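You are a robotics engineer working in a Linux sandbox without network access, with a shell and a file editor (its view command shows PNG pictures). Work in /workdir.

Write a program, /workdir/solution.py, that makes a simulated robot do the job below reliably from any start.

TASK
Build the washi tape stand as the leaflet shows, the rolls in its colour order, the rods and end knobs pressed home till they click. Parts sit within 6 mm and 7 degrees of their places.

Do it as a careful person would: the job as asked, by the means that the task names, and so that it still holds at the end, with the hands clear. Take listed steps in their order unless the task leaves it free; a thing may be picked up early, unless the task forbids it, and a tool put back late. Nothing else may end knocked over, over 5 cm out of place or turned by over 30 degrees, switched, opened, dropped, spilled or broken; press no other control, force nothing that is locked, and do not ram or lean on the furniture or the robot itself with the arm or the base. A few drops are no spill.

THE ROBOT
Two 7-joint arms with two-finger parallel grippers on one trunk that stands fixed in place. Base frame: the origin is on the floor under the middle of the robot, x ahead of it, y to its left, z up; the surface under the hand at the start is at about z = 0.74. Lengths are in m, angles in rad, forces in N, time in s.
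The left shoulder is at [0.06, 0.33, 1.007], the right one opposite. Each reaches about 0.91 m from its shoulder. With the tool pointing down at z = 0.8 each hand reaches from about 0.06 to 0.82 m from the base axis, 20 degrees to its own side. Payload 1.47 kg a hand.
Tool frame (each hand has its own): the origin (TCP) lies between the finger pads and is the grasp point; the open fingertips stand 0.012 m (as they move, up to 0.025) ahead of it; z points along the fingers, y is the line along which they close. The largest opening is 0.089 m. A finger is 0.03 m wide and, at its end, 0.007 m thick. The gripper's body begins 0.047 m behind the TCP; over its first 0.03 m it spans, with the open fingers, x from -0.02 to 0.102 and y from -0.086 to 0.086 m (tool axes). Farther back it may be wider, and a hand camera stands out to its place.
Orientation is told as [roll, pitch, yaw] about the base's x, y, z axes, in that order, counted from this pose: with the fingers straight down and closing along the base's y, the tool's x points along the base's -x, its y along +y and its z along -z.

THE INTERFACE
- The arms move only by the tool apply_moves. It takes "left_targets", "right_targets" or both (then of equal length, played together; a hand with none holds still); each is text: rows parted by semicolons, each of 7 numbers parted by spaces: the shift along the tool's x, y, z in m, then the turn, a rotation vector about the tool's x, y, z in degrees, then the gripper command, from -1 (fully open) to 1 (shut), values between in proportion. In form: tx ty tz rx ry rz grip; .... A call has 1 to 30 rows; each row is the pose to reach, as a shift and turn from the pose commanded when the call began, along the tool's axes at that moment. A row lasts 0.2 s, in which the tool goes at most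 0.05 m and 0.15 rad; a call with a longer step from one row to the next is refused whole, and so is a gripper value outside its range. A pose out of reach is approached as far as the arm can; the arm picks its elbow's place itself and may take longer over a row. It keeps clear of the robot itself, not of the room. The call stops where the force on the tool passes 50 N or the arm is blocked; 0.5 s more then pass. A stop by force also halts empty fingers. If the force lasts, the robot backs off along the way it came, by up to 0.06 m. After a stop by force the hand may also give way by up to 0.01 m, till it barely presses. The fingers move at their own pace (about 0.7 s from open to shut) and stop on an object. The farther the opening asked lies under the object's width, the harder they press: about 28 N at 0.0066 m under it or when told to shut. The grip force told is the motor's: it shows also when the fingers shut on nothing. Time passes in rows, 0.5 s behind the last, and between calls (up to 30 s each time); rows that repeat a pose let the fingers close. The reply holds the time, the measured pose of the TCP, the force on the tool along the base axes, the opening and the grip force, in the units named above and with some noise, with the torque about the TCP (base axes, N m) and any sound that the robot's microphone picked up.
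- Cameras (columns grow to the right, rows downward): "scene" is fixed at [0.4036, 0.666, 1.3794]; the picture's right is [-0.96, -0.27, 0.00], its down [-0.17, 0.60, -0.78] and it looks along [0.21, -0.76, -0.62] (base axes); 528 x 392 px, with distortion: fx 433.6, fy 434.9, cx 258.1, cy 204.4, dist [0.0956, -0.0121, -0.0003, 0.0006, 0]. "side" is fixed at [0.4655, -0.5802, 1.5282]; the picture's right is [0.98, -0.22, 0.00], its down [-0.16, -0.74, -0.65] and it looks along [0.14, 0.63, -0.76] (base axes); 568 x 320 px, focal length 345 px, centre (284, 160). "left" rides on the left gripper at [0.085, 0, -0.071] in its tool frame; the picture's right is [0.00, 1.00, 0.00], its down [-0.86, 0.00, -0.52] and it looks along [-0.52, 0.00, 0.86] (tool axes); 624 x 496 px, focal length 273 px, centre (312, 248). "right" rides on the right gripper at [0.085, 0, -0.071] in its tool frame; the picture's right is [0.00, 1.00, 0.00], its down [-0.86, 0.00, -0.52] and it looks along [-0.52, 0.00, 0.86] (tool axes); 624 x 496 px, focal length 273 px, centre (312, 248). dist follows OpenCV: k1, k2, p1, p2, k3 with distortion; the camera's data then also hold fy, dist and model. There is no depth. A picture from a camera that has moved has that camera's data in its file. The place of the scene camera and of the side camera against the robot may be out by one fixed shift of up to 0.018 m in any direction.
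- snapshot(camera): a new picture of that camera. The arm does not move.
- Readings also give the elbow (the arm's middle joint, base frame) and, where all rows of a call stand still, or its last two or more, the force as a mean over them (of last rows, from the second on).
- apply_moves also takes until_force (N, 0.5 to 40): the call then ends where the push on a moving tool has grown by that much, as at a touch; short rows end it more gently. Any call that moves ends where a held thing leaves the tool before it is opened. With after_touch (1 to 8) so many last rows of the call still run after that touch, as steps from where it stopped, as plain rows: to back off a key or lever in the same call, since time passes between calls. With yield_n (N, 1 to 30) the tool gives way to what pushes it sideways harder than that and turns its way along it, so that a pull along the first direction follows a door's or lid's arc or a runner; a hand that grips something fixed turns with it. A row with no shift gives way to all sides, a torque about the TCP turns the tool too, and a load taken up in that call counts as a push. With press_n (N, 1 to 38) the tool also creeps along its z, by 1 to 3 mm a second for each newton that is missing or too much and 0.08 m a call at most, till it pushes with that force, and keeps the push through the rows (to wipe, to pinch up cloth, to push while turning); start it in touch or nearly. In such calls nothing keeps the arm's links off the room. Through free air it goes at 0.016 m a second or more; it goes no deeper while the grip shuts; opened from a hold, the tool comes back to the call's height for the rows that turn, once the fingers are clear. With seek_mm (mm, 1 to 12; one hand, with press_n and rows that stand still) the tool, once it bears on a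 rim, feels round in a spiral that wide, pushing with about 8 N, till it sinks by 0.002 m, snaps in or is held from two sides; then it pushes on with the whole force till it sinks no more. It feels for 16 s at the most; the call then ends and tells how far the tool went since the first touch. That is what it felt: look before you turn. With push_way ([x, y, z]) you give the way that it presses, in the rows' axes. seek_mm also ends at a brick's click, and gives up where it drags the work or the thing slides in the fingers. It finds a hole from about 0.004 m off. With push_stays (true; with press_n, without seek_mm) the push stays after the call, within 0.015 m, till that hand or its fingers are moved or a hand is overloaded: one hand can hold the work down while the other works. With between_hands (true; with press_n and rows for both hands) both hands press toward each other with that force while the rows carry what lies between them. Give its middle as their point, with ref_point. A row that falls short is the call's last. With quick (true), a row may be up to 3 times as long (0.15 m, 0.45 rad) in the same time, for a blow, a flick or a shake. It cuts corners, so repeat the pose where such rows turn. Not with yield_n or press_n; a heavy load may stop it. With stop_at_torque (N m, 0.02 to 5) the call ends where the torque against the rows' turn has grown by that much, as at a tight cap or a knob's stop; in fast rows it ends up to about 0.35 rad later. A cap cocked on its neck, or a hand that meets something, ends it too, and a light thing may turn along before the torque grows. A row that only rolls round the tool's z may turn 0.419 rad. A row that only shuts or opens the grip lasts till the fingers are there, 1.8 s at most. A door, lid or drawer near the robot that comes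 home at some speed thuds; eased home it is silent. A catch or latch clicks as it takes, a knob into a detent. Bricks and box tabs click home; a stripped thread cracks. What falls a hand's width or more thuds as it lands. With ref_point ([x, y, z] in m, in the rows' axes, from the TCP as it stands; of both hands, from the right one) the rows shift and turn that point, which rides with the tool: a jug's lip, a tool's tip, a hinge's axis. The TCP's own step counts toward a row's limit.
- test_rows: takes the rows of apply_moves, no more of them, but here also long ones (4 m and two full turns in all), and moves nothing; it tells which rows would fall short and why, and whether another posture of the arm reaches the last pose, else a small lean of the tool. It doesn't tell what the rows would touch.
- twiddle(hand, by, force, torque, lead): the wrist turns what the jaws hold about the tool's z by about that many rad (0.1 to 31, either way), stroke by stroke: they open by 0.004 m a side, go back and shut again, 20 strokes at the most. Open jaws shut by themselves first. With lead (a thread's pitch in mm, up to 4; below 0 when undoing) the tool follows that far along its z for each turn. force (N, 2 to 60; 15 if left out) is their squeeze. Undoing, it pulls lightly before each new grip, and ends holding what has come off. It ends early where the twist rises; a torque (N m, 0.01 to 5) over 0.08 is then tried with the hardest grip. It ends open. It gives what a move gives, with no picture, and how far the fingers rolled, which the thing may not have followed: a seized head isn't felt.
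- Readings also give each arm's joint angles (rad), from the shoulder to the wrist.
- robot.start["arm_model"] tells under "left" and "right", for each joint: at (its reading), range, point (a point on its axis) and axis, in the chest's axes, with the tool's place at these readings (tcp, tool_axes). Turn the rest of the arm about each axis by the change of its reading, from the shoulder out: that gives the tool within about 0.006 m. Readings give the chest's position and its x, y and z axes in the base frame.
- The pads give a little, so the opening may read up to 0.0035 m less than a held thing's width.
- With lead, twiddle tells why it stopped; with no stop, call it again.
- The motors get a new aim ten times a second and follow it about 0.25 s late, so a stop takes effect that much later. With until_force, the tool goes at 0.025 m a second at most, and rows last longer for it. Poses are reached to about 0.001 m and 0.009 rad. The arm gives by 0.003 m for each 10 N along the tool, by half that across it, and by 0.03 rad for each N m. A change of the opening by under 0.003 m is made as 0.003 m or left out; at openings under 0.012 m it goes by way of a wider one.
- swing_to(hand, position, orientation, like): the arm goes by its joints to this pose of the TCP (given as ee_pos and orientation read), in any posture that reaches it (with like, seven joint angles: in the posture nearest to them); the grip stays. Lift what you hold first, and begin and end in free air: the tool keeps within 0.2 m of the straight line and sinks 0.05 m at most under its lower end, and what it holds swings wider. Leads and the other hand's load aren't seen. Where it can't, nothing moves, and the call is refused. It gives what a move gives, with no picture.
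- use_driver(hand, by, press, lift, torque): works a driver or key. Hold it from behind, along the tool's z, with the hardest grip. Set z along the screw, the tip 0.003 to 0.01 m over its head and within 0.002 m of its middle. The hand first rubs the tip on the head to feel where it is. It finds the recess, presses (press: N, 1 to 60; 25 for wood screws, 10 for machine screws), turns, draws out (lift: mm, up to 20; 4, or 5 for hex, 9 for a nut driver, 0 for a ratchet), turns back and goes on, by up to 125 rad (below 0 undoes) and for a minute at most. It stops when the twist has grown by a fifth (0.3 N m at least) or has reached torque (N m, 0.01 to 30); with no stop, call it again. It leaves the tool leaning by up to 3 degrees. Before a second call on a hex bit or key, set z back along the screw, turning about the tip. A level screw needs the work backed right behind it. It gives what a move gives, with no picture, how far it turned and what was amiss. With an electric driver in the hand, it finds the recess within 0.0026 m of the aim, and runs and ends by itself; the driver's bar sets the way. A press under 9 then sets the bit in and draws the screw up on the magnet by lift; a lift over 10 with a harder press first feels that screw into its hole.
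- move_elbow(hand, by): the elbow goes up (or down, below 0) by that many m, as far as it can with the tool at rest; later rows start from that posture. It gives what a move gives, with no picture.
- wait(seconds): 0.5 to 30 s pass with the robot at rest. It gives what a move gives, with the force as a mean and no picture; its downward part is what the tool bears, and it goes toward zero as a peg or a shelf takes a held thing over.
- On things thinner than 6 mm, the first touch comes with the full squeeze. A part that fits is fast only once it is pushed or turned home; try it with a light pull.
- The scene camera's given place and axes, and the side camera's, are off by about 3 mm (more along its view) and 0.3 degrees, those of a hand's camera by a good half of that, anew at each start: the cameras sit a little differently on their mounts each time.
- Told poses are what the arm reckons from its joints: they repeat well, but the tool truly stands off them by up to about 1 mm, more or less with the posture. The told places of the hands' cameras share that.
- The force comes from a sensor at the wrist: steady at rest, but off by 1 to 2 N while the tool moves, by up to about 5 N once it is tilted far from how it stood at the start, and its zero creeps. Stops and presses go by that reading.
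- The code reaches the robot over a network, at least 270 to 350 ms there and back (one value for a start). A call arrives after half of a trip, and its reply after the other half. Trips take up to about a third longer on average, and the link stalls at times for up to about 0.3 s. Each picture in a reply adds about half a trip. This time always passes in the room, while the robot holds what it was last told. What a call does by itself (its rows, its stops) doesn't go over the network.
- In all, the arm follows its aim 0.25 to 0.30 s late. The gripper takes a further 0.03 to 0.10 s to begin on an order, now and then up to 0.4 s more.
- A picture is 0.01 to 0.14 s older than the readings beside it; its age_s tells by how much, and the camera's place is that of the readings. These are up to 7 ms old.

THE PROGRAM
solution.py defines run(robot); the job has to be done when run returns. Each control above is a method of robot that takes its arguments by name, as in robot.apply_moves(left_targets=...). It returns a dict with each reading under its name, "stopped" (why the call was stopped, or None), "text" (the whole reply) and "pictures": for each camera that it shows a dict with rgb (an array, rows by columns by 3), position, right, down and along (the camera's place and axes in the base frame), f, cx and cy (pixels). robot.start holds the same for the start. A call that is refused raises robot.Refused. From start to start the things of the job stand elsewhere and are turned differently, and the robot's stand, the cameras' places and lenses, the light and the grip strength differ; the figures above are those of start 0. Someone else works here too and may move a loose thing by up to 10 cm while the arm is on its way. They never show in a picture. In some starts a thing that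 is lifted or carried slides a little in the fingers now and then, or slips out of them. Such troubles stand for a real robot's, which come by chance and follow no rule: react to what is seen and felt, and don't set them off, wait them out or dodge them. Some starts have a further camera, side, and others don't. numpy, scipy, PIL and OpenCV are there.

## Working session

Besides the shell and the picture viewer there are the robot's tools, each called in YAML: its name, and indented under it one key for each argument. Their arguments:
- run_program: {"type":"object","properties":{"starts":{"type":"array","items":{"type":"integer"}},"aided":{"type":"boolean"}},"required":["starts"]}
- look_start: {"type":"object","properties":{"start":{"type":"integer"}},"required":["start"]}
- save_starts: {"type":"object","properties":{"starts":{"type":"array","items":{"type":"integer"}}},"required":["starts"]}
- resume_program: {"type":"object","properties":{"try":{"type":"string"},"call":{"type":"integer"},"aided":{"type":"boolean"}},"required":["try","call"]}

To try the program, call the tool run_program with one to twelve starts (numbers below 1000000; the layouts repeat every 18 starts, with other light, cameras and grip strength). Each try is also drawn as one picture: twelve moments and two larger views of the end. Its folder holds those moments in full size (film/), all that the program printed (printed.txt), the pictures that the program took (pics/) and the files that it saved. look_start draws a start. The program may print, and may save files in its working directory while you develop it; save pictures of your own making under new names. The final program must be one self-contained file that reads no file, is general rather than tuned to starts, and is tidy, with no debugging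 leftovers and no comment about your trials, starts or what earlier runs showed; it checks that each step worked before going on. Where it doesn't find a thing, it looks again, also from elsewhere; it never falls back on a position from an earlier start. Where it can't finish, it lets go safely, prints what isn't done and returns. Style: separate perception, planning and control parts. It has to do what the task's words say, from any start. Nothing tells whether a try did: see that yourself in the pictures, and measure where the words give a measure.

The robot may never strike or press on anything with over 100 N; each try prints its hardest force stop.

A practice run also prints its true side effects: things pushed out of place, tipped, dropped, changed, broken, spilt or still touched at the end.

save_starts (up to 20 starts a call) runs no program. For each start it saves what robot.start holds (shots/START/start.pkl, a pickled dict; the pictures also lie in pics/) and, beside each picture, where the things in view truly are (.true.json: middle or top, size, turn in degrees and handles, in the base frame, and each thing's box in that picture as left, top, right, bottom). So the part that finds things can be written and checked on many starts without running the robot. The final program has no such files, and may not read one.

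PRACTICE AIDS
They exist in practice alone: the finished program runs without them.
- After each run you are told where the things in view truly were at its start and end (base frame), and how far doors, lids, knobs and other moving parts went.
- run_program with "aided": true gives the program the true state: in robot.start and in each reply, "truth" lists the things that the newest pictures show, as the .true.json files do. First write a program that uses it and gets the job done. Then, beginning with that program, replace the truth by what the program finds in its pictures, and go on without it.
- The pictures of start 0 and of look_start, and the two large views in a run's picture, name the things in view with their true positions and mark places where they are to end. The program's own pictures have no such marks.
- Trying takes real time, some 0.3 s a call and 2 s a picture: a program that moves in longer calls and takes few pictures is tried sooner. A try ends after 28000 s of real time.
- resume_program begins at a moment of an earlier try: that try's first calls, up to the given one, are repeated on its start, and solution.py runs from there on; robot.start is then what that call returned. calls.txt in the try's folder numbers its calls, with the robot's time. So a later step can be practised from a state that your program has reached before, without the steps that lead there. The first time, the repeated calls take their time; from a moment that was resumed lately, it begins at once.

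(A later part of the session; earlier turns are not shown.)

```bash
cd /workdir && cat src/e_fit.py src/f_find.py
```

```text
# ======================================================================================
# Perception: fitting shapes to the edges in pictures
# ======================================================================================

class View:
    """One picture of a hand camera, with the camera's pose and the things that may block its sight."""

    def __init__(self, picture, T, screens=()):
        self.rgb = cv2.GaussianBlur(np.asarray(picture["rgb"], np.float32), (0, 0), 0.6)
        self.f, self.middle = picture["f"], np.array([picture["cx"], picture["cy"]])
        self.size = np.array(self.rgb.shape[1::-1])
        self.pose, self.screens = T, list(screens)

    def project(self, points):
        """Pixel places and depths of points in the base frame."""
        local = (points - self.pose[:3, 3]) @ self.pose[:3, :3]
        return self.middle + self.f * local[..., :2] / np.maximum(local[..., 2:], 5 * MM), local[..., 2]

    def sample(self, pixels, image=None):
        flat = (pixels.reshape(-1, pixels.shape[-2], 2) - 0.5).astype(np.float32)
        values = cv2.remap(self.rgb if image is None else image, flat, None, cv2.INTER_LINEAR,
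                           borderMode=cv2.BORDER_REPLICATE)
        return values.reshape(pixels.shape[:-1] + values.shape[2:])

    def sees(self, points, own=None, others=()):
        """Which points are in the picture and hidden neither by their own thing nor by others."""
        pixels, depth = self.project(points)
        seen = (depth > 15 * MM) & (pixels > 4).all(-1) & (pixels < self.size - 4).all(-1)
        eye = self.pose[:3, 3]
        blockers = [(thing, 1.0 * MM) for thing in [*self.screens, *others]] + [(own, -0.15 * MM)] * (own is not None)
        for thing, grow in blockers:
            back = inverse(thing.pose)
            local_eye, local = apply(back, eye), apply(back, points)
            rays = unit(local - local_eye)
            for solid in thing.shape.solids:
                near = seen & (norm(np.cross(rays, solid.centre - local_eye)) < solid.radius + 2 * MM)
                if near.any():
                    seen[near] = ~solid.hides(local_eye, local[near], grow)
        return seen

    def outline(self, thing, others=(), spacing=2.5):
        """Evenly spread points (in the thing's frame) on its visible edges, with the edges' normals in the picture."""
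        segments = [thing.shape.lines]
        for solid in thing.shape.solids:
            pixels, depth = self.project(apply(thing.pose, solid.corners))
            if solid.smooth and depth.min() > 10 * MM:
                segments.append(loop(solid.corners[cv2.convexHull(pixels.astype(np.float32), returnPoints=False)[:, 0]]))
        segments = np.vstack(segments)
        pixels, depth = self.project(apply(thing.pose, segments))
        keep = (depth.min(1) > 10 * MM) & (pixels.max(1) > 0).all(1) & (pixels.min(1) < self.size).all(1)
        segments, runs = segments[keep], pixels[keep, 1] - pixels[keep, 0]
        if not keep.any():
            return np.zeros((0, 3)), np.zeros((0, 2))
        lengths = norm(runs)
        ends = np.cumsum(lengths)
        stops = np.arange(spacing / 2, ends[-1], max(spacing, ends[-1] / 900))
        index = np.searchsorted(ends, stops)
        share = ((ends[index] - stops) / lengths[index])[:, None]
        points = share * segments[index, 0] + (1 - share) * segments[index, 1]
        seen = self.sees(apply(thing.pose, points), thing, others)
        return points[seen], unit(runs[index][seen])[:, ::-1] * (1, -1)

    def edges_near(self, pixels, normals, reach):
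        """For each pixel, the offset along its normal to the likeliest edge, and that edge's contrast (0 to 1)."""
        offsets = np.arange(-np.ceil(1.5 * reach) - 1.5, np.ceil(1.5 * reach) + 1.6, 0.5)
        lines = pixels[:, None] + offsets[:, None] * normals[:, None]
        along = (normals[:, ::-1] * (1, -1))[:, None]
        colours = sum(self.sample(lines + step * along) for step in (-1, 0, 1)) / 3
        change = norm(colours[:, 3:] - colours[:, :-3])
        before, here, after = change[:, :-2], change[:, 1:-1], change[:, 2:]
        places = offsets[1:-4] + 0.75 + 0.25 * (after - before) / np.maximum(2 * here - before - after, 1e-6)
        share = here / (colours[:, 4:-1].mean(2) + colours[:, 1:-4].mean(2) + 60)
        contrast = np.where((here >= before) & (here > after), np.clip((share - 0.012) / (share + 0.05), 0, 1), 0)
        best = (contrast * np.exp(-0.5 * np.minimum((places / reach) ** 2, 50))).argmax(1)
        rows = np.arange(len(pixels))
        return np.where(contrast[rows, best] > 0, places[rows, best], 0), contrast[rows, best]


@dataclass
class Fit:
    pose: np.ndarray
    support: float
    count: int


def looseness(shift, turn):
    """How far a pose may be off: shifts in mm and turns in degrees, along and about three axes."""
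    return np.concatenate([np.broadcast_to(shift, 3) * MM, np.broadcast_to(turn, 3) * DEG])


def fit_pose(thing, views, slack, axes=np.eye(3), others=(), reaches=(6, 4, 2.5, 1.5, 1, 1), pivot=None):
    """Moves the thing, within the slack (told in the given axes), till its edges lie on those in the views.

    The support is the share of the visible edge points that end on an edge in a picture.
    """
    pivot = thing.centre if pivot is None else pivot
    state, support, count = np.zeros(6), 0.0, 0

    def moved():
        turn = rot(axes @ state[3:])
        return pose(pivot + axes @ state[:3] - turn @ pivot, turn) @ thing.pose

    for reach in reaches:
        T, rows, misses, weights = moved(), [], [], []
        for view in views:
            points, normals = view.outline(thing.at(T), others)
            if len(points) == 0:
                continue
            points = apply(T, points)
            pixels, depth = view.project(points)
            offset, contrast = view.edges_near(pixels, normals, reach)
            inward = -(normals * (pixels - view.middle)).sum(1) / view.f
            pull = (np.column_stack([normals, inward]) * (view.f / depth)[:, None]) @ view.pose[:3, :3].T
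            lever = points - pivot - axes @ state[:3]
            rows.append(np.hstack([pull @ axes, np.cross(lever, pull) @ axes]) * slack)
            misses.append(offset)
            weights.append(contrast)
        if not rows:
            return Fit(thing.pose, 0.0, 0)
        J, miss, contrast = np.vstack(rows), np.concatenate(misses), np.concatenate(weights)
        step = np.zeros(6)
        for width in (1.0, 0.7, 0.5, 0.4):
            weight = 0.5 * contrast / (1 + ((miss - J @ step) / (width * reach)) ** 2) ** 2 / max(reach / 2, 1) ** 2
            step = np.linalg.solve(J.T @ (weight[:, None] * J) + np.eye(6), J.T @ (weight * miss) - state / slack)
        state = state + step * slack
        support = np.mean(np.minimum(contrast / 0.3, 1) * np.exp(-0.5 * ((miss - J @ step) / 0.7) ** 2))
        count = len(miss)
    return Fit(moved(), support, count)


# ======================================================================================
# Perception: finding the parts
# ======================================================================================

# Colours as (red, green, blue) over the board's grey, with their spread in tint and in log brightness.
PALETTE = {
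    "red": ((1.78, 0.75, 0.74), 0.045, 0.5), "orange": ((1.92, 1.12, 0.59), 0.035, 0.5),
    "yellow": ((2.06, 1.81, 0.76), 0.04, 0.5), "green": ((0.87, 1.39, 0.82), 0.05, 0.5),
    "teal": ((0.56, 1.41, 1.40), 0.05, 0.5), "blue": ((0.70, 0.98, 1.56), 0.05, 0.5),
    "purple": ((1.05, 0.74, 1.34), 0.05, 0.5), "pink": ((2.01, 1.43, 1.65), 0.03, 0.4),
    "black": ((0.58, 0.56, 0.56), 0.03, 0.22), "grey": ((0.97, 0.97, 0.97), 0.02, 0.2),
    "white": ((1.90, 1.85, 1.78), 0.02, 0.22), "wood": ((1.42, 1.08, 0.75), 0.025, 0.4),
    "table": ((1.55, 1.31, 1.00), 0.015, 0.25),
}


def tint(rgb):
    """Red against green, green against blue, and log brightness."""
    rgb = np.asarray(rgb, np.float32)
    total = rgb.sum(-1) + 0.03
    return (rgb[..., 0] - rgb[..., 1]) / total, (rgb[..., 1] - rgb[..., 2]) / total, np.log(total)


def cover(view, things, grow=0.0):
    """The pixels that the things take up."""
    mask = np.zeros(view.rgb.shape[:2], np.uint8)
    for thing in things:
        for solid in thing.shape.solids:
            points = solid.corners + grow * unit(solid.corners - solid.centre)
            if not solid.smooth:
                points = np.linspace(points[:, None], points[None], 12).reshape(-1, 3)
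            pixels, depth = view.project(apply(thing.pose, points))
            if (depth > 10 * MM).sum() > 2:
                cv2.fillConvexPoly(mask, cv2.convexHull(pixels[depth > 10 * MM].astype(np.int32)), 1)
    return mask > 0


def colours_at(view, points):
    points = points[view.sees(points)]
    return view.sample(view.project(points)[0][None])[0] if len(points) else np.zeros((0, 3))


def board_spots(board, xs=np.linspace(-0.14, 0.14, 29), ys=np.linspace(-0.32, 0.32, 65), z=0.0):
    return apply(board.pose, grid(xs, ys, [z]))


def colour_cast(views, board):
    """The tint that one camera gives to the grey board."""
    grey = np.median(np.vstack([colours_at(view, board_spots(board)) for view in views]), 0)
    return grey / grey.mean()


def classify(view, board, cast):
    """Gives the view, for each colour of the palette, a picture of how likely each pixel has it."""
    bare = colours_at(view, board_spots(board)) / cast
    red, blue, _ = tint(bare)
    bare = bare[np.hypot(red, blue) < 0.025]
    level = np.percentile(bare, 45) if len(bare) > 12 else 0.75 * np.median(view.rgb)
    rgb = view.rgb / np.float32(cast * level)
    palette = dict(PALETTE)
    rim = np.vstack([colours_at(view, board_spots(board, xs=(-0.17, 0.16), z=-9 * MM)),
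                     colours_at(view, board_spots(board, ys=(-0.38, -0.35, 0.35, 0.38), z=-9 * MM))]) / (cast * level)
    rim = rim[tint(rim)[1] > 0.04]
    if len(rim) > 20:
        palette["table"] = (np.median(rim, 0), *palette["table"][1:])
    features, odds = tint(rgb), {}
    for name, (colour, spread, range_) in palette.items():
        red, blue, light = (a - b for a, b in zip(features, tint(colour)))
        odds[name] = (1 + ((red ** 2 + blue ** 2) / spread ** 2 + (light / range_) ** 2) / 8) ** -5.5 / (spread * range_)
    on_board = cover(view, [board])
    odds["wood"] = odds["wood"] + odds["table"] * on_board
    odds["table"] = odds["table"] * ~on_board
    total = sum(odds.values()) + 1e-4
    view.likely = {name: (value / total).astype(np.float32) for name, value in odds.items()}
    view.likely["paper"] = view.likely["white"] + view.likely["grey"]


@dataclass
class Stance:
    """One way in which a part rests: its pose over a spot, the height of its telling section, and its turns."""
    rest: np.ndarray
    level: float
    turns: np.ndarray
    flips: tuple = (0.0,)


@dataclass
class Kind:
    """A sort of part, with the stance in which it is laid out and those that it may have after a fall."""
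    shape: Shape
    colour: str
    stance: Stance = None
    upsets: list = ()
    cell: float = 2 * MM
    bore: float = 0.0


def half_turn(step):
    return np.arange(0, 180, step) * DEG


def rod_kind(name):
    length = ROD_LENGTH[name] * MM
    return Kind(RODS[name], "wood", Stance(pose((-length / 2, 0, 12 * MM), axes_from(EX, EZ)), 12 * MM, half_turn(12), (0, np.pi)))


KINDS = {colour: Kind(ROLL, colour, Stance(pose((0, 0, 7.5 * MM)), 14 * MM, [0]),
                      [Stance(on_edge(ROLL_RADIUS, 0), 36 * MM, half_turn(15))], bore=BORE * MM)
         for colour in LONG_ORDER + SHORT_ORDER}
KINDS.update({
    "board": Kind(BOARD, "grey", Stance(pose(), -1 * MM, np.arange(-24, 25, 3) * DEG), cell=5 * MM),
    "leaflet": Kind(leaflet_shape(), "paper", cell=5 * MM),
    "base": Kind(BASE, "wood", Stance(pose(), 30 * MM, half_turn(6), (0, np.pi))),
    "holder": Kind(holder_shape(), "wood", Stance(pose(), 14 * MM, half_turn(6))),
    "upright": Kind(UPRIGHT, "white", Stance(pose((-77 * MM, 0, 8 * MM), axes_from(EX, -EY)), 15 * MM, half_turn(5), (0, np.pi)),
                    [Stance(pose((-77 * MM, 0, 25 * MM), axes_from(EX, EZ)), 44 * MM, half_turn(5), (0, np.pi)),
                     Stance(pose(), 153 * MM, half_turn(10))]),
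    "long rod": rod_kind("long rod"), "short rod": rod_kind("short rod"),
    "first knob": Kind(KNOB, "wood", Stance(pose(), 12 * MM, [0]),
                       [Stance(on_edge(KNOB_RADIUS, KNOB_HEIGHT / 2), 24 * MM, half_turn(15))]),
})
KINDS["second knob"] = KINDS["first knob"]


def square(point, reach):
    """An area is told by its two corners."""
    return point[:2] - reach, point[:2] + reach


def overlap(a, b):
    return np.maximum(a[0], b[0]), np.minimum(a[1], b[1])


def evidence(views, colour, cells, known):
    """For each cell, from -1 to 1, whether the views show the colour there; 0 where none sees it."""
    total, weight = np.zeros((2, *cells.shape[:2]))
    for view in views:
        pixels, depth = view.project(cells)
        free = np.float32(~cover(view, [*view.screens, *known], 2 * MM))
        free[[0, -1]], free[:, [0, -1]] = 0, 0
        eye = view.pose[:3, 3] - cells
        share = view.sample(pixels, free) * (depth > 0.02) * np.maximum(eye[..., 2], 0) / norm(eye) ** 3
        total += share * (2 * view.sample(pixels, view.likely[colour]) - 1)
        weight += share
    return np.float32(total / (weight + 0.05))


def stencil(kind, stance, turn):
    """Weights that add up the part's section and take off a band around it."""
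    cell = kind.cell
    reach = np.ceil(norm(apply(stance.rest, kind.shape.corners)[:, :2]).max() / cell) + 6
    steps = np.arange(-reach, reach + 1) * cell
    points = apply(inverse(spin(turn) @ stance.rest), grid(steps, steps, [stance.level]))
    outside = np.min([solid.distance(points) for solid in kind.shape.solids], 0)
    outside = np.maximum(outside, kind.bore - norm(points[:, :2])) if kind.bore else outside
    inside, band = outside < -0.5 * MM, (outside > 1.5 * cell) & (outside < 5 * cell)
    return np.float32(inside / inside.sum() - band / band.sum()).reshape(len(steps), -1)


def candidates(kind, stance, views, area, known, board=None, count=3):
    """The best poses of a kind in a stance within the area, by colour alone."""
    xs, ys = (np.arange(low, max(high, low + 0.02), kind.cell) for low, high in zip(*area))
    cells = grid(xs, ys, [BOARD_Z + stance.level]).reshape(len(xs), len(ys), 3)
    if board is not None:
        outside = (np.abs(apply(inverse(board.pose), cells)[..., :2]) - BOARD_HALF).max(-1)
        cells[..., 2] -= (BOARD_Z - TABLE_Z) * np.clip(outside / 0.02, 0, 1)
    shown = evidence(views, kind.colour, cells, known)
    scores = np.array([cv2.filter2D(shown, -1, stencil(kind, stance, turn), borderType=cv2.BORDER_CONSTANT)
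                       for turn in stance.turns])
    best, found = scores.max(0), []
    while len(found) < count and best.max() > 0.55 * max(scores.max(), 1):
        i, j = np.unravel_index(best.argmax(), best.shape)
        found.append(pose((xs[i], ys[j], BOARD_Z)) @ spin(stance.turns[scores[:, i, j].argmax()]))
        best[norm(cells[..., :2] - (xs[i], ys[j])) < 14 * MM] = 0
    return [spot @ spin(flip) @ stance.rest for spot in found for flip in stance.flips]


def candidates_on(base, kind, stance, views, known, count=3):
    """The best poses of a kind in a stance on top of the base, by edges alone, as wood does not show against wood."""
    top = apply(base.pose, BASE_HEIGHT * MM * EZ)
    shifts = grid(np.arange(-50, 51, 2), np.arange(-80, 81, 2), [0]) * MM @ base.pose[:3, :3].T
    things = [Thing("", kind.shape, pose(top) @ spin(turn) @ stance.rest) for turn in stance.turns]
    scores = np.zeros((len(things), len(shifts)))
    for view in sharpest(views, top, 3):
        hidden = cover(view, [thing for thing in (*view.screens, *known) if thing is not base], 2 * MM)
        slopes = np.float32(np.dstack(np.gradient(np.log(view.rgb.sum(2) + 30))[::-1]) * ~hidden[..., None])
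        for score, thing in zip(scores, things):
            points, normals = view.outline(thing, spacing=5)
            if len(points):
                across = (view.sample(view.project(apply(thing.pose, points) + shifts[:, None])[0], slopes) * normals).sum(-1)
                score += np.minimum(np.abs(across), 0.06).mean(1)
    found = []
    for _ in range(count):
        turn, spot = np.unravel_index(scores.argmax(), scores.shape)
        found += [pose(top + shifts[spot]) @ spin(stance.turns[turn] + flip) @ stance.rest for flip in stance.flips]
        scores[:, norm(shifts - shifts[spot]) < 8 * MM] = 0
    return found


def beyond_edge(board, point):
    """How far a point lies outside the board (negative: on it), and the way out."""
    local = apply(inverse(board.pose), point)[:2]
    excess = np.abs(local) - BOARD_HALF
    axis = excess.argmax()
    return excess[axis], board.pose[:3, axis] * np.sign(local[axis])


FLAT, LEANING, TUMBLED = looseness((8, 8, 1), (1.5, 1.5, 10)), looseness((8, 8, 3), 10), looseness(10, 20)


def resting(thing, board):
    """The poses, each with its slack, that a thing seen over a spot may have: on the board, the table or both."""
    outside, out = beyond_edge(board, thing.centre)
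    reach = ((apply(thing.pose, thing.shape.solids[0].corners) - thing.centre) @ out).max()
    ways = [(thing.pose, FLAT)] if outside < 8 * MM else []
    lowered = shifted(thing.pose, (TABLE_Z - BOARD_Z) * EZ)
    if outside > reach - 8 * MM:
        ways.append((lowered, FLAT))
    if -8 * MM < outside < reach + 5 * MM:
        lean = rot(np.cross(EZ, out) * np.arctan2(BOARD_Z - TABLE_Z, reach + np.clip(outside, 0, reach)))
        heel = np.append((thing.centre + reach * out)[:2], TABLE_Z)
        ways.append((pose(heel - lean @ heel, lean) @ lowered, LEANING))
    return ways


def colour_share(thing, colour, views, known):
    """How much of the thing's visible surface has the colour, and how much of its surface was seen."""
    points, shares = apply(thing.pose, thing.shape.skin), [np.zeros(0)]
    for view in views:
        seen = points[view.sees(points, thing, known)]
        if len(seen):
            shares.append(view.sample(view.project(seen)[0][None], view.likely[colour])[0])
    shares = np.concatenate(shares)
    return (shares.mean() if len(shares) else 0.0), len(shares) / max(len(points), 1)


def marks_shown(thing, views, known):
    """From -1 to 1, whether the part's marks are where the pose has them; 0 if those places are not seen."""
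    total, weight = 0.0, 1e-9
    for view in views:
        points = [apply(thing.pose, points) for points in (thing.shape.marks, thing.shape.skin)]
        points = [each[view.sees(each, thing, known)] for each in points]
        if min(map(len, points)) > 2:
            mark, body = (np.median(tint(view.sample(view.project(each)[0][None])[0]), 1) for each in points)
            _, yellower, lighter = mark - body
            shown = (-lighter - 0.35) / 0.2 if thing.shape is KNOB else (yellower - 0.05) / 0.025
            share = len(points[0]) / norm(view.pose[:3, 3] - thing.centre) ** 2
            total, weight = total + share * np.clip(shown, -1, 1), weight + share
    return total / weight


def right_way_round(thing, views, known):
    """From -1 to 1, whether the marks speak for this pose rather than for the other way round."""
    return max(marks_shown(thing, views, known) - max(marks_shown(turned_round(thing), views, known), 0), -1)


def sharpest(views, point, count=4):
    """The views that show a point best."""
    def rank(view):
        pixel, depth = view.project(point)
        inside = depth > 0.02 and (pixel > 10).all() and (pixel < view.size - 10).all()
        return norm(view.pose[:3, 3] - point) + 0.5 * (not view.sees(point[None])[0]) + 5 * (not inside)
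    return [view for view in sorted(views, key=rank)[:count] if rank(view) < 5]


def appraise(thing, slack, views, known, reaches=(6, 4, 2.5, 1.5, 1)):
    """Fits a guess to the pictures; gives the fitted thing and how well edges and colour agree with it."""
    views = sharpest(views, thing.centre)
    fit = fit_pose(thing, views, slack, others=known, reaches=reaches)
    thing = thing.at(fit.pose)
    shaded = thing.shape is UPRIGHT and abs(thing.pose[2, 1]) < 0.7
    share, seen = colour_share(thing, "paper" if shaded else KINDS[thing.name].colour, views, known)
    return thing, fit.support * min(share / 0.7, 1) * min(seen / 0.2, 1) * (1 + 0.25 * right_way_round(thing, views, known))


def levelled(thing, guess, views, known):
    """The thing fitted once more, with the height and the level of the guess, which rests flat."""
    axes = rot(rotvec(thing.pose[:3, :3] @ guess.pose[:3, :3].T) * EZ) @ guess.pose[:3, :3]
    thing = thing.at(pose(np.append(thing.centre[:2], guess.centre[2]) - axes @ thing.shape.centre, axes))
    slack = looseness((3, 3, 0.002), (0.002, 0.002, 3))
    return thing.at(fit_pose(thing, sharpest(views, thing.centre), slack, others=known, reaches=(4, 3, 2, 2)).pose)


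def best_guess(name, guesses, views, known, best=(None, 0.0)):
    """The thing in that of the guessed poses, each with its slack, which fits best, and its merit; or the best so far."""
    kind = KINDS[name]
    reaches = (6, 4, 2.5, 1.5, 1) if kind.cell < 3 * MM else (14, 10, 6, 4, 2, 1.5)
    for T, slack in guesses:
        guess = Thing(name, kind.shape, T)
        thing, merit = appraise(guess, slack, views, known, reaches)
        merit *= 0.85 if slack is TUMBLED else 1
        if merit > best[1]:
            best = (levelled(thing, guess, views, known) if slack is FLAT else thing), merit
    return best


def part_guesses(name, views, area, known, board, fallen):
    """Poses, each with its slack, that a part in the area may have.

    One that has fallen may lie any way up, be propped on something, or lie on the base.
    """
    kind, fixtures, guesses = KINDS[name], {thing.name: thing for thing in known}, []
    for stance in (kind.stance, *fallen * kind.upsets):
        for T in candidates(kind, stance, views, area, known, board):
            guesses += resting(Thing(name, kind.shape, T), board) + fallen * [(shifted(T, 8 * MM * EZ), TUMBLED)]
        if fallen and np.less(*overlap(area, square(fixtures["base"].centre, 0.05))).all():
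            guesses += product(candidates_on(fixtures["base"], kind, stance, views, known), (FLAT, TUMBLED))
    if fallen and kind.shape in (KNOB, UPRIGHT):
        guesses += [(turned_round(Thing(name, kind.shape, T)).pose, slack) for T, slack in guesses]
    if name in RODS:
        guesses += [(fixtures["holder"].pose @ pose((0, pocket * MM, (HOLDER_HEIGHT + 0.5) * MM)), looseness(1.5, 2))
                    for pocket in POCKETS]
    return guesses


def tilted_guesses(thing):
    """The thing's pose tipped a little every way."""
    middle = pose(thing.shape.centre)
    return [(thing.pose @ middle @ pose(axes=rot(turn)) @ inverse(middle), TUMBLED) for turn in np.kron([[-15], [15]], np.eye(3)) * DEG]


def leaflet_guesses(board):
    """Poses, each with its slack, all along the board's far edge."""
    slack = looseness((15, 12, 0.2), (0.1, 0.2, 5))
    return [(board.pose @ pose((BOARD_HALF[0] + behind, side, TABLE_Z - BOARD_Z)), slack)
            for behind in (0.025, 0.05) for side in np.linspace(-0.27, 0.27, 19)]


def find_board(views):
    """The grey board on the wooden table, and how well its edges agree with the views."""
    for view in views:
        # Whatever the light, the board is the least warm of the large surfaces before the robot.
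        colours = np.vstack([colours_at(view, grid(np.linspace(0.25, 0.6, 30), np.linspace(-0.4, 0.4, 60), [BOARD_Z])),
                             np.full(3, np.median(view.rgb))])
        warmth = sum(tint(colours)[:2])
        red, blue, light = tint(view.rgb / np.median(colours[warmth <= np.percentile(warmth, 30)], 0))
        view.likely = {"grey": np.float32((red + blue < 0.06) & (light < np.log(3 * 1.45)))}
    guesses = candidates(KINDS["board"], KINDS["board"].stance, views, ((0.0, -0.8), (1.1, 0.8)), [], count=1)
    if not guesses:
        return None, 0.0
    board = Thing("board", BOARD, guesses[0])
    fit = fit_pose(board, views, looseness((10, 10, 0.2), (0.02, 0.02, 3)), reaches=(12, 8, 5, 3, 2, 1.5))
    return board.at(fit.pose), fit.support
```

```bash
cd /workdir && cat src/g_scene.py
```

```text
# ======================================================================================
# Perception: the cameras and what is known of the scene
# ======================================================================================

TRUSTED = 0.42
FIXTURES = ("leaflet", "base", "holder")
LOOSE_PARTS = ("upright", *LONG_ORDER, *SHORT_ORDER, *RODS, *KNOBS)


def straightened(picture):
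    """The picture without lens distortion."""
    if picture.get("dist") is None:
        return picture
    f, cx, cy = picture["f"], picture["cx"] - 0.5, picture["cy"] - 0.5
    lens, ideal = (np.array([[f, 0, cx], [0, fy, cy], [0, 0, 1.0]]) for fy in (picture.get("fy", f), f))
    return {**picture, "rgb": cv2.undistort(np.asarray(picture["rgb"]), lens, np.array(picture["dist"]), None, ideal)}


@dataclass
class Shot:
    """A picture with the state of the hands when it was taken."""
    hand: str
    picture: dict
    tool: np.ndarray
    screens: list


class Camera:
    """How a camera sits on its hand, and how it tints colours."""

    def __init__(self, picture, tool):
        told = pose(picture["position"], axes_from(np.array(picture["along"]), picture["right"]))
        self.mount, self.cast = inverse(tool) @ told, None

    def calibrate(self, shots):
        """Finds the true mount from where the wide open fingers show."""
        views = [View(straightened(shot.picture), self.mount) for shot in shots]
        fit = fit_pose(Thing("fingers", finger_outline(), pose()), views, looseness(2.5, 0.2),
                       reaches=(14, 10, 7, 4, 2.5, 1.5, 1, 1), pivot=self.mount[:3, 3])
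        if fit.support > 0.6:
            self.mount = inverse(fit.pose) @ self.mount


def slack_of(thing):
    """How loosely to look for a thing that was seen before: one that rests flat will do so still."""
    return FLAT if np.abs(thing.pose[2, :3]).max() > np.cos(0.2 * DEG) else LEANING


def slips(load):
    """Ways in which a held part may sit otherwise than thought, the likeliest first.

    Between flat fingers it can only shift along them and turn about the line in which they close.
    """
    for along, across, turn in sorted(product((0, -8, 8), (0, -8, 8), (0, -18, 18)), key=np.count_nonzero):
        yield pose((across * MM, 0, (12 + along) * MM), rot(turn * DEG * EY)) @ pose((0, 0, -0.012)) @ load.pose
    if load.shape not in (ROLL, KNOB):
        for along, turn in product((-16, 16, -28, 28, -40, 40, 0), (0, -18, 18, -36, 36)):
            yield pose(axes=rot(turn * DEG * EY)) @ load.pose @ pose(along * MM * EZ)


def jostled(thing, eye, hinge):
    """Poses close to the thing's that look much the same from the eye: nearer, farther, or turned about the hinge."""
    for farther, turn in product((0, -3, 3), repeat=2):
        moved = thing.centre + farther * MM * unit(thing.centre - eye)
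        yield pose(moved, rot(turn * DEG * hinge)) @ pose(-thing.centre) @ thing.pose


def measure_load(load, tool, view):
    """The held part with its pose in the tool frame as the hand's own camera sees it, or None."""
    def merit_and_pose(T, reaches):
        fit = fit_pose(Thing(load.name, HELD_ROLL if load.shape is ROLL else load.shape, T), [view],
                       looseness((4, 0.5, 4), (0.7, 8, 0.7)), tool[:3, :3], reaches=reaches, pivot=apply(tool, (0, 0, 0.012)))
        return fit.support * (fit.count > 60) * (1 + 0.25 * min(right_way_round(load.at(fit.pose), [view], []), 0)), fit.pose

    view.screens = [screen for screen in view.screens if screen.name != load.name]
    doubtful = right_way_round(load.at(tool @ load.pose), [view], []) < -0.5
    best = 0.0, tool @ load.pose
    for poses in zip(*map(slips, [load, turned_round(load)] if doubtful else [load])):
        best = max(best, *(merit_and_pose(tool @ T, (14, 10, 7, 4, 2.5, 1.5, 1, 1)) for T in poses), key=itemgetter(0))
        if best[0] > 0.62:
            break
    # An edge in the background may have caught the fit, so it is tried again from close by.
    close_by = [tool @ load.pose, *jostled(load.at(best[1]), view.pose[:3, 3], tool[:3, 1])]
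    rival = max((merit_and_pose(T, (4, 2.5, 1.5, 1, 1)) for T in close_by), key=itemgetter(0))
    merit, T = rival if rival[0] > best[0] + 0.05 else best
    view.screens.append(load.at(T))
    return load.at(inverse(tool) @ T) if merit > 0.35 else None


def is_end_on(load, camera):
    """Whether the camera looks so nearly along a held rod that it cannot tell which way the rod points."""
    eye = apply(inverse(load.pose), camera.mount[:3, 3])
    return load.name in RODS and angle_between(eye - ROD_LENGTH[load.name] * MM * EZ, EZ) < 15 * DEG


class Scene:
    """Where everything is: fixtures, loose parts, and the parts that are already on the stand."""

    def __init__(self, cameras):
        self.cameras, self.things, self.lost = cameras, {}, {}
        self.mounted = {"base": pose()}

    def __getitem__(self, name):
        return self.things[name]

    def put(self, thing):
        self.things[thing.name] = thing

    def lose(self, name, place=None):
        """Forgets where a part is, all but the place where it was last."""
        self.lost[name] = self[name].centre if place is None else place
        self.things.pop(name, None)
        self.mounted.pop(name, None)

    def copy(self):
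        scene = Scene(self.cameras)
        scene.things, scene.mounted = dict(self.things), dict(self.mounted)
        return scene

    def apart_from(self, *names):
        return [thing for name, thing in self.things.items() if name not in (*names, "board")]

    def view(self, shot):
        camera = self.cameras[shot.hand]
        view = View(straightened(shot.picture), shot.tool @ camera.mount, shot.screens)
        if camera.cast is not None:
            classify(view, self["board"], camera.cast)
        return view

    def take_in_fixtures(self, shots):
        """Finds the board, the leaflet, the base and the holder; tells whether all were found."""
        views = [self.view(shot) for shot in shots]
        board, support = find_board(views)
        if support < 0.3:
            return False
        self.put(board)
        for hand, camera in self.cameras.items():
            camera.cast = colour_cast([view for view, shot in zip(views, shots) if shot.hand == hand], board)
        views = [self.view(shot) for shot in shots]
        return all(self.find(name, views, 0.3) for name in FIXTURES)

    def in_sight(self, thing, views):
        skin, others = apply(thing.pose, thing.shape.skin), self.apart_from(thing.name)
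        return max(view.sees(skin, thing, others).mean() for view in views) > 0.22

    def guesses(self, name, views):
        """Batches of poses to try for a thing: near its last place, as far off as it may have been moved, or anywhere."""
        board, known, fallen = self["board"], self.apart_from(name), name in self.lost
        table = square(board.centre + 0.02 * EX, BOARD_HALF + (0.07, 0.14)) if name in LOOSE_PARTS else square(board.centre, BOARD_HALF)
        if name == "leaflet":
            yield leaflet_guesses(board)
        elif name in self.things:
            last = self[name]
            ways = [last, turned_round(last)] if fallen or name in RODS else [last]
            for reach in (0.03, 0.12):
                area = overlap(table, square(last.centre, last.shape.radius + reach))
                yield [(way.pose, slack_of(last)) for way in ways] + part_guesses(name, views, area, known, board, fallen)
        else:
            yield part_guesses(name, views, table, known, board, fallen)

    def find(self, name, views, least=TRUSTED):
        """Looks for a thing in the views; tells whether it is there."""
        best, known = (None, 0.0), self.apart_from(name)
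        for guesses in self.guesses(name, views):
            best = best_guess(name, guesses, views, known, best)
            if best[1] > least + 0.1:
                break
        if name in self.lost and best[1] > 0:
            best = best_guess(name, tilted_guesses(best[0]), views, known, best)
        if best[1] > least:
            self.put(best[0])
        return best[1] > least

    def review(self, views, near=None, spare=()):
        """Brings the places of loose parts up to date where the views show them well."""
        for name in LOOSE_PARTS:
            thing = self.things.get(name)
            if name in (*self.mounted, *spare) or thing is None or (near is not None and norm(thing.centre - near) > 0.2):
                continue
            merit = 0.0
            if self.in_sight(thing, views):
                thing, merit = best_guess(name, [(thing.pose, slack_of(thing))], views, self.apart_from(name))
            if merit > TRUSTED + 0.1:
                self.put(thing)
            else:
                self.find(name, views, TRUSTED + 0.15)

    def mount(self, seat):
        """Takes a part to be in its seat. A roll pushes those before it along the rod."""
        place = self.mounted[seat.host] @ seat.place
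        for count, colour in enumerate(reversed(rolls_before(seat.part)), 1):
            self.mounted[colour] = place @ pose((0, 0, -count * ROLL_WIDTH * MM))
        self.mounted[seat.part] = place
        self.place_stand(self["base"].pose)

    def place_stand(self, base):
        for name, place in self.mounted.items():
            self.put(Thing(name, KINDS[name].shape, base @ place))

    def merged(self, names, frame):
        """The named things as one, in the frame of one of them."""
        back = inverse(self[frame].pose)
        return Thing(frame, joined([self[name].at(back @ self[name].pose) for name in names]), self[frame].pose)

    def measure_stand(self, *views, guesses=()):
        """Fits the stand as built so far to the views, from where it was and from other guesses; tells whether it shows."""
        firm = [name for name in self.mounted if KINDS[name].shape is not ROLL]
        stand = self.merged(firm, "base")
        fits = [fit_pose(stand.at(T), views, looseness((5, 5, 1), (0.05, 0.05, 3)), others=self.apart_from(*firm),
                         reaches=(12, 8, 6, 4, 2.5, 2)) for T in (stand.pose, *guesses)]
        fit = max(fits, key=lambda fit: fit.support)
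        if fit.support > 0.3:
            self.place_stand(pose(np.append(fit.pose[:2, 3], BOARD_Z), axes_from(EZ, fit.pose[:3, 0])))
        return fit.support > 0.3

    def find_stand(self, views):
        """Looks for the stand in views from above, in case it was moved."""
        kind, last = KINDS["base"], self["base"].pose
        found = candidates(kind, kind.stance, views, square(last[:3, 3], 0.22), self.apart_from(*self.mounted), self["board"])
        guesses = [T for T in found if T[:3, 1] @ last[:3, 1] > 0]
        return self.measure_stand(*sharpest(views, self["base"].centre), guesses=guesses)

    def measure_seat(self, seat, view):
        """The pose that the part is to have in its seat, from a close view of the seat's mouth; or None."""
        if not self.measure_stand(view):
            return None
        # Of a rod that is full little shows, but its last roll hangs on it with small play.
        rim = ROLLS_ON[seat.host][-1:] if seat.part in KNOBS else ()
        host = self.merged((seat.host, *rim), seat.host)
        mouth = apply(host.pose @ seat.place, (0, 0, seat.nose + seat.depth))
        fits = [fit_pose(host.at(shifted(host.pose, shift)), [view], looseness(2, 0.5), others=self.apart_from(seat.host, *rim),
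                         reaches=(4, 4, 2.5, 1.5, 1, 1), pivot=mouth + shift)
                for shift in grid((0, -2, 2), [0], (0, -2, 2, -4)) * MM]
        fit = max(fits, key=lambda fit: fit.support - 15 * gap(fit.pose, host.pose)[0])
        return shifted(fit.pose @ seat.place, len(rim) * (BORE - ROD_RADIUS) * MM * EZ) if fit.support > 0.3 else None

    def shows_mounted(self, seat, view):
        """Whether the view shows the part in its seat, if perhaps not yet home."""
        self.measure_stand(view)
        part, others = self[seat.part], self.apart_from(seat.part)
        if part.shape is ROLL:
            return colour_share(part, part.name, [view], others)[0] > 0.5
        outs = (0, 0.5, 1) if seat.snaps else (0,)
        fits = [fit_pose(part.at(part.pose @ pose(out * seat.depth * EZ)), [view], looseness(2, 2), others=others,
                         reaches=(10, 7, 4, 2.5, 1.5, 1)) for out in outs]
        return any(fit.support > 0.55 and fit.count > 40 for fit in fits)
```

```bash
cd /workdir && sed -n 1,300p src/h_plan.py
```

```text
# ======================================================================================
# Planning: grasps and seats
# ======================================================================================

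@dataclass
class Grasp:
    """The tool's pose in a part's frame, and the part's width there."""
    tool: np.ndarray
    width: float
    cost: float


def corner_grasp(corner, side, z, x, width, cost):
    """The grasp in which the fingertips' corner on the given side (-1 or 1; 0: their middle) lies at a point (mm)."""
    axes = axes_from(z, x)
    reach = fingertip_z(width * MM) * axes[:, 2] + side * 15 * MM * axes[:, 0]
    return Grasp(pose(np.array(corner) * MM - reach, axes), width * MM, cost)


def disc_grasps(foot, radius):
    """From above at 45 degrees: turned over, the hand then looks along the part's axis and stays above the base."""
    return [corner_grasp((0, 0, foot + lift), -1, (1, 0, -1), EZ, 2 * radius, cost) for lift, cost in ((1.8, 0), (4.5, 1))]


def rod_grasps(leans, stations, camera=1):
    """Across the rod; the hand leans toward the pin, and the camera is on the side of the pin unless told otherwise."""
    return [corner_grasp((-10, 0, station + 12 * np.sign(lean)), camera * np.sign(lean),
                         (-np.cos(lean * DEG), 0, -np.sin(lean * DEG)), camera * EZ, 2 * ROD_RADIUS,
                         abs(lean) / 100 + rank / 6) for lean in leans for rank, station in enumerate(stations)]


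def end_grasps(length):
    """A short rod by its two ends, for which the hand may lean far away from what is beside it."""
    ways = ((9, 0, 0), (6.5, 9, 0), (4, 12, 0), (5, 6, -13), (5, 6, 13))
    return [corner_grasp((-depth, side * aside, (length + PIN - TENON) / 2), 0, -EX, camera * rot(skew * DEG * EX) @ EY,
                         TENON + length + PIN, 0.5 + (aside + abs(skew)) / 15)
            for depth, aside, skew in ways for side in ((-1, 1) if aside else (0,)) for camera in (-1, 1)]


def upright_grasps(ways):
    """Across the width, from the face with the holes. Each way is (lean, side of the camera, highest place, cost)."""
    return [corner_grasp((0, 6, station), camera * np.sign(lean), (0, np.cos(lean * DEG), -np.sin(lean * DEG)),
                         camera * EZ, UPRIGHT_WIDTH, cost + abs(station - 85) / 80)
            for lean, camera, highest, cost in ways for station in range(65, highest + 1, 20)]


def all_round(stations):
    return [grasp for camera in (-1, 1) for grasp in rod_grasps((0, -20, 20, -40, 40), stations, camera)]


def turning_grasps(foot, radius):
    """A disc by its rim, with the hand leaning so far that it has room both with the disc flat and with it on edge."""
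    return [corner_grasp((0, 0, foot + lift), -1, (np.sin(lean * DEG), 0, -np.cos(lean * DEG)), EZ, 2 * radius, cost)
            for lean, lift, cost in ((55, 2.5, 1), (63, 2.5, 1.5), (55, 6, 2))]


def from_behind(name, grasps):
    """The same grasps from the part's other face."""
    turn = turned_round(Thing(name, KINDS[name].shape, pose())).pose
    return [replace(grasp, tool=turn @ grasp.tool) for grasp in grasps]


def edge_grasps():
    """The upright across its thickness, from either edge."""
    return [corner_grasp((10 * side, 0, station), -1, (-side, 0, -1), -EZ, 16, 1) for side in (-1, 1) for station in (85, 110)]


# The grasps in which parts can be set into the stand with the seat in sight, and further ones that serve to move them about.
GRASPS = {ROLL: disc_grasps(-ROLL_WIDTH / 2, ROLL_RADIUS), KNOB: disc_grasps(0, KNOB_RADIUS),
          UPRIGHT: upright_grasps(((45, -1, 125, 0), (30, -1, 105, 0.3), (15, -1, 85, 0.8), (0, 1, 65, 1.5), (12, 1, 125, 1.7))),
          RODS["long rod"]: rod_grasps((0, 15, 28), (50, 66, 36)), RODS["short rod"]: rod_grasps((0, 15, 28), (26, 31))}
SPARE_GRASPS = {ROLL: [corner_grasp((0, 0, 2 - ROLL_WIDTH / 2), 0, -EZ, EX, 2 * ROLL_RADIUS, 0),
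                       *turning_grasps(-ROLL_WIDTH / 2, ROLL_RADIUS)],
                KNOB: [corner_grasp((0, 0, 2), 0, -EZ, EX, 2 * KNOB_RADIUS, 0), *turning_grasps(0, KNOB_RADIUS)],
                UPRIGHT: upright_grasps([(lean, camera, 125, 2) for lean in (15, 0, -30) for camera in (-1, 1)]),
                RODS["long rod"]: all_round((46, 26, 66)),
                RODS["short rod"]: all_round((24, 14, 34)) + end_grasps(ROD_LENGTH["short rod"])}
# A part that lies the wrong way up is turned over in two goes: it is taken in a righting grasp and set down on edge.
RIGHTING_GRASPS = {KNOB: from_behind(KNOBS[0], turning_grasps(0, KNOB_RADIUS)),
                   UPRIGHT: from_behind("upright", GRASPS[UPRIGHT] + SPARE_GRASPS[UPRIGHT]) + edge_grasps()}
ON_EDGE = {KNOB: KINDS[KNOBS[0]].upsets[0].rest, UPRIGHT: pose()}
FINGERTIPS = corner_grasp((0, 0, 0), -1, (1, 0, -1), EZ, 0, 0)


def equal_poses(thing):
    """The poses that a part may be said to have without moving, as it is round, each with a cost."""
    if thing.shape is UPRIGHT:
        return [(thing.pose, 0.0)]
    faces = [thing.pose, turned_round(thing).pose] if thing.shape is ROLL else [thing.pose]
    if abs(thing.pose[2, 2]) < 0.7:
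        up = EZ if thing.name in RODS else -EZ
        return [(pose(T[:3, 3], axes_from(T[:3, 2], up)) @ spin(angle * DEG), abs(angle) / 40)
                for T in faces for angle in range(-60, 61, 15)]
    return [(max(faces, key=lambda T: T[2, 2]) @ spin(angle), 0.0) for angle in np.arange(24) * 15 * DEG]


def most_like(thing, T):
    """Of the poses that the part may be said to have, the one nearest to T."""
    if thing.shape is UPRIGHT:
        return thing.pose
    axis = thing.pose[:3, 2] * (np.sign(thing.pose[:3, 2] @ T[:3, 2]) if thing.shape is ROLL else 1)
    return pose(thing.pose[:3, 3], axes_from(axis, T[:3, 0]))


@dataclass
class Seat:
    """Where a part goes: its pose in the frame of the part that takes it. It goes in along its own -z.

    It meets its host `depth` short of home, and has a sure hold once it is in by `hold`.
    `level` is the height at which the upright has to be held meanwhile.
    """
    part: str
    host: str
    place: np.ndarray
    depth: float
    hold: float
    level: float = None
    snaps: bool = False

    @property
    def nose(self):
        """Where along its z the part's leading end is."""
        return KINDS[self.part].shape.corners[:, 2].min()


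def seats():
    """The leaflet's steps in their order."""
    steps = [Seat("upright", "base", pose((0, SLOT_PLACE * MM, (BASE_HEIGHT - SLOT_DEPTH) * MM)), SLOT_DEPTH * MM, 20 * MM)]
    for rod, height in HOLE_HEIGHT.items():
        steps.append(Seat(rod, "upright", pose((0, -8 * MM, height * MM), axes_from(-EY, EZ)), TENON * MM, 5 * MM, height * MM, True))
    for rod, colours in ROLLS_ON.items():
        for colour in colours:
            depth = ROLL_WIDTH + (1.5 if colour == colours[-1] else 9)
            place = pose((0, 0, (ROD_LENGTH[rod] - depth + ROLL_WIDTH / 2) * MM)) @ spin(np.pi)
            steps.append(Seat(colour, rod, place, depth * MM, 13 * MM))
    for knob, rod in zip(KNOBS, ("short rod", "long rod")):
        place = pose((0, 0, ROD_LENGTH[rod] * MM)) @ spin(np.pi)
        steps.append(Seat(knob, rod, place, PIN * MM, 3 * MM, HOLE_HEIGHT[rod] * MM, True))
    return steps


# ======================================================================================
# Planning: room to move
# ======================================================================================

FAR = 40 * MM
# The robot itself keeps its arms farther from each other than their size calls for.
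LINK_RADIUS, OTHER_LINK_RADIUS, SHOULDER_RADIUS, OTHER_SHOULDER_RADIUS = 0.058, 0.1, 0.085, 0.128


@dataclass
class ArmState:
    posture: np.ndarray
    opening: float
    load: Thing = None


@lru_cache(maxsize=None)
def hull_points(shape):
    """Points all over a shape, closer together on its small solids."""
    points = []
    for solid in shape.solids:
        spacing = np.clip(solid.radius / 4.5, 5 * MM, 16 * MM)
        spread = [solid.corners]
        for triangle in solid.corners[ConvexHull(solid.corners).simplices]:
            n = int(np.ceil(norm(triangle - np.roll(triangle, 1, 0)).max() / spacing))
            spread.append(np.array([(i, j, n - i - j) for i in range(n + 1) for j in range(n + 1 - i)]) @ triangle / n)
        spread = np.vstack(spread)
        keep = np.unique(np.round(spread / spacing), axis=0, return_index=True)[1]
        points += [spread[keep]] + [solid.corners] * (not solid.smooth)
    return np.vstack(points)


def tool_points(opening, load=None):
    points = hull_points(hand_shape(opening))
    return points if load is None else np.vstack([points, apply(load.pose, hull_points(load.shape))])


def link_balls(points, axes):
    """Centres of balls that cover an arm from the middle of the upper arm to the wrist."""
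    balls = [points[:, 1] + share * (points[:, 2] - points[:, 1]) for share in (0.65, 0.82, 1.0)]
    balls += [points[:, 3] + side * axes[:, 3] for side in (-0.02, 0.02)]
    forearm = axes[:, 4] * np.sign((axes[:, 4] * (points[:, 3] - points[:, 4])).sum(1, keepdims=True))
    balls += [points[:, 4] + back * forearm for back in np.arange(1, 7) * 0.05]
    balls += [points[:, 5] + side * axes[:, 5] for side in (-0.025, 0.025)]
    return np.stack(balls, 1)


def is_natural(q):
    """Which postures have the elbow up, before the shoulder and not folded tight, and the wrist not bent over backward."""
    return (q[:, 1] > -0.9) & (q[:, 1] < 1.4) & (np.abs(q[:, 2]) < 1.2) & (q[:, 3] < 2.8) & (q[:, 5] > 0.15)


class Space:
    """What an arm has to keep clear of. It may come as near as it likes to the things named as harmless."""

    def __init__(self, things, balls, harmless=()):
        self.balls, self.solids = balls, []
        for thing in things:
            for solid in thing.shape.solids:
                corners = apply(thing.pose, solid.corners)
                self.solids.append((inverse(thing.pose), solid, corners.min(0), corners.max(0),
                                    thing.shape.margin, thing.name in harmless))

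    def clearance(self, points, radius=0.0):
        """The least distance, up to FAR, for each set of points (n x m x 3)."""
        least, reach = np.full(len(points), FAR), FAR + radius
        lowest, highest = points.min(1) - reach, points.max(1) + reach
        for back, solid, low, high, margin, harmless in self.solids:
            sets = np.flatnonzero((highest > low).all(1) & (lowest < high).all(1))
            beyond = np.maximum(np.maximum(low - points[sets], points[sets] - high), 0)
            row, column = np.nonzero(beyond.max(2, initial=0) < reach)
            distance = solid.distance(apply(back, points[sets[row], column]))
            distance = np.where(distance > 0, np.maximum(distance, norm(beyond[row, column])), distance)
            distance -= radius + margin
            np.minimum.at(least, sets[row], np.where(harmless & (distance > 0.5 * MM), FAR, distance))
        for centre, size in self.balls:
            sets = np.flatnonzero((highest + size > centre).all(1) & (lowest - size < centre).all(1))
            least[sets] = np.minimum(least[sets], norm(points[sets] - centre).min(1, initial=1) - size - radius)
        return least

    def tool_clearance(self, poses, points):
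        poses = np.reshape(poses, (-1, 4, 4))
        return np.concatenate([self.clearance(points @ part[:, :3, :3].transpose(0, 2, 1) + part[:, None, :3, 3])
                               for part in np.array_split(poses, len(poses) // 200 + 1)])


@dataclass
class Option:
    """Poses that the tool is to pass in straight lines; the arm swings to the first."""
    cost: float
    poses: list
    note: object = None
    posture: np.ndarray = None


class Planner:
    def __init__(self, start, scene):
        self.arms, self.scene = {hand: Arm(start, hand) for hand in HANDS}, scene
        self.random, self.refused = np.random.default_rng(0), {hand: [] for hand in HANDS}

    def forget_refusals(self):
        for postures in self.refused.values():
            postures.clear()

    def space(self, hand, partner, ignore=(), harmless=()):
        """The room as one arm finds it while the other arm is in the given state."""
        tool, points, axes = self.arms[other(hand)].forward(partner.posture)
        things = [thing for name, thing in self.scene.things.items() if name not in ignore]
        things.append(Thing("hand", hand_shape(partner.opening), tool[0]))
        if partner.load is not None:
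            things.append(partner.load.at(tool[0] @ partner.load.pose))
        things += [Thing("table", TABLE, pose((0, 0, TABLE_Z))), Thing("clutter", CLUTTER, self.scene["board"].pose)]
        balls = [(centre, OTHER_LINK_RADIUS) for centre in link_balls(points, axes)[0]]
        for side, size in ((hand, SHOULDER_RADIUS), (other(hand), OTHER_SHOULDER_RADIUS)):
            balls += [(self.arms[side].points[0] - down * EZ, size) for down in (0.02, 0.1, 0.18)]
        return Space(things, balls, (*harmless, "clutter"))

    def is_allowed(self, hand, postures, leeway):
        """Which postures differ by more than the leeway from all those to which the robot would not swing."""
        return (np.abs(postures[:, None] - np.reshape(self.refused[hand], (-1, 7))).max(2) > leeway).all(1)

    def link_clearance(self, hand, postures, space):
        return space.clearance(link_balls(*self.arms[hand].forward(postures)[1:]), LINK_RADIUS)

    def choose(self, hand, options, space, points, now, least=2.0 * MM):
        """The cheapest option that is clear and within easy reach, with the posture to begin it in; or None."""
        if not options:
            return None
        poses = np.array([option.poses for option in options])
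        clear = space.tool_clearance(poses, points).reshape(len(options), -1).min(1)
        costs = np.array([option.cost for option in options]) + 12 * MM / (np.maximum(clear - least, 0) + abs(least))
        near = norm(poses[:, :, :3, 3] - 0.247 * poses[:, :, :3, 2] - self.arms[hand].points[0]).max(1) < 0.72
        order = [index for index in np.argsort(costs) if clear[index] > least and near[index]]
        best = None
        for first in range(0, len(order), 30):
            batch = np.array(order[first:first + 30])
            if best is not None and costs[batch[0]] + 0.5 > best.cost:
                break
            postures, efforts = self.postures(hand, poses[batch], space, now)
            k = (costs[batch] + efforts).argmin()
            if costs[batch[k]] + efforts[k] < (np.inf if best is None else best.cost):
                best = replace(options[batch[k]], cost=costs[batch[k]] + efforts[k], posture=postures[k])
        return best

    def postures(self, hand, paths, space, now, tries=14):
        """For each path of poses, the easiest posture to begin it in and its effort (infinite where there is none)."""
        arm, paths = self.arms[hand], np.repeat(paths, tries, 0)
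        seeds = self.random.uniform((-0.6, -0.7, -0.7, 1.0, -1.8, 0.2, -3), (0.6, 0.7, 0.7, 2.6, 1.8, 1.8, 3), (len(paths), 7))
        reach = paths[:, 0, :3, 3] - arm.points[0]
        seeds[:, 0] += np.arctan2(reach[:, 1], reach[:, 0])
        seeds[::tries] = now
        first, good = arm.solve(paths[:, 0], seeds)
        effort = 0.04 * np.abs(first - now).sum(1) + 0.25 * np.abs(first[:, 2]) + 0.08 * np.abs(first[:, 4])
        strain, q = np.zeros(len(paths)), first
        for step in range(paths.shape[1]):
            before, (q, reached) = q, arm.solve(paths[:, step], q, rounds=12)
            agility, room, clear = arm.agility(q), arm.room(q), self.link_clearance(hand, q, space)
            good &= reached & (np.abs(q - before).max(1) < 0.9) & (agility > 0.035) & (room > 0.15) & (clear > 12 * MM)
            good &= is_natural(q) & self.is_allowed(hand, q, 0.35)
```

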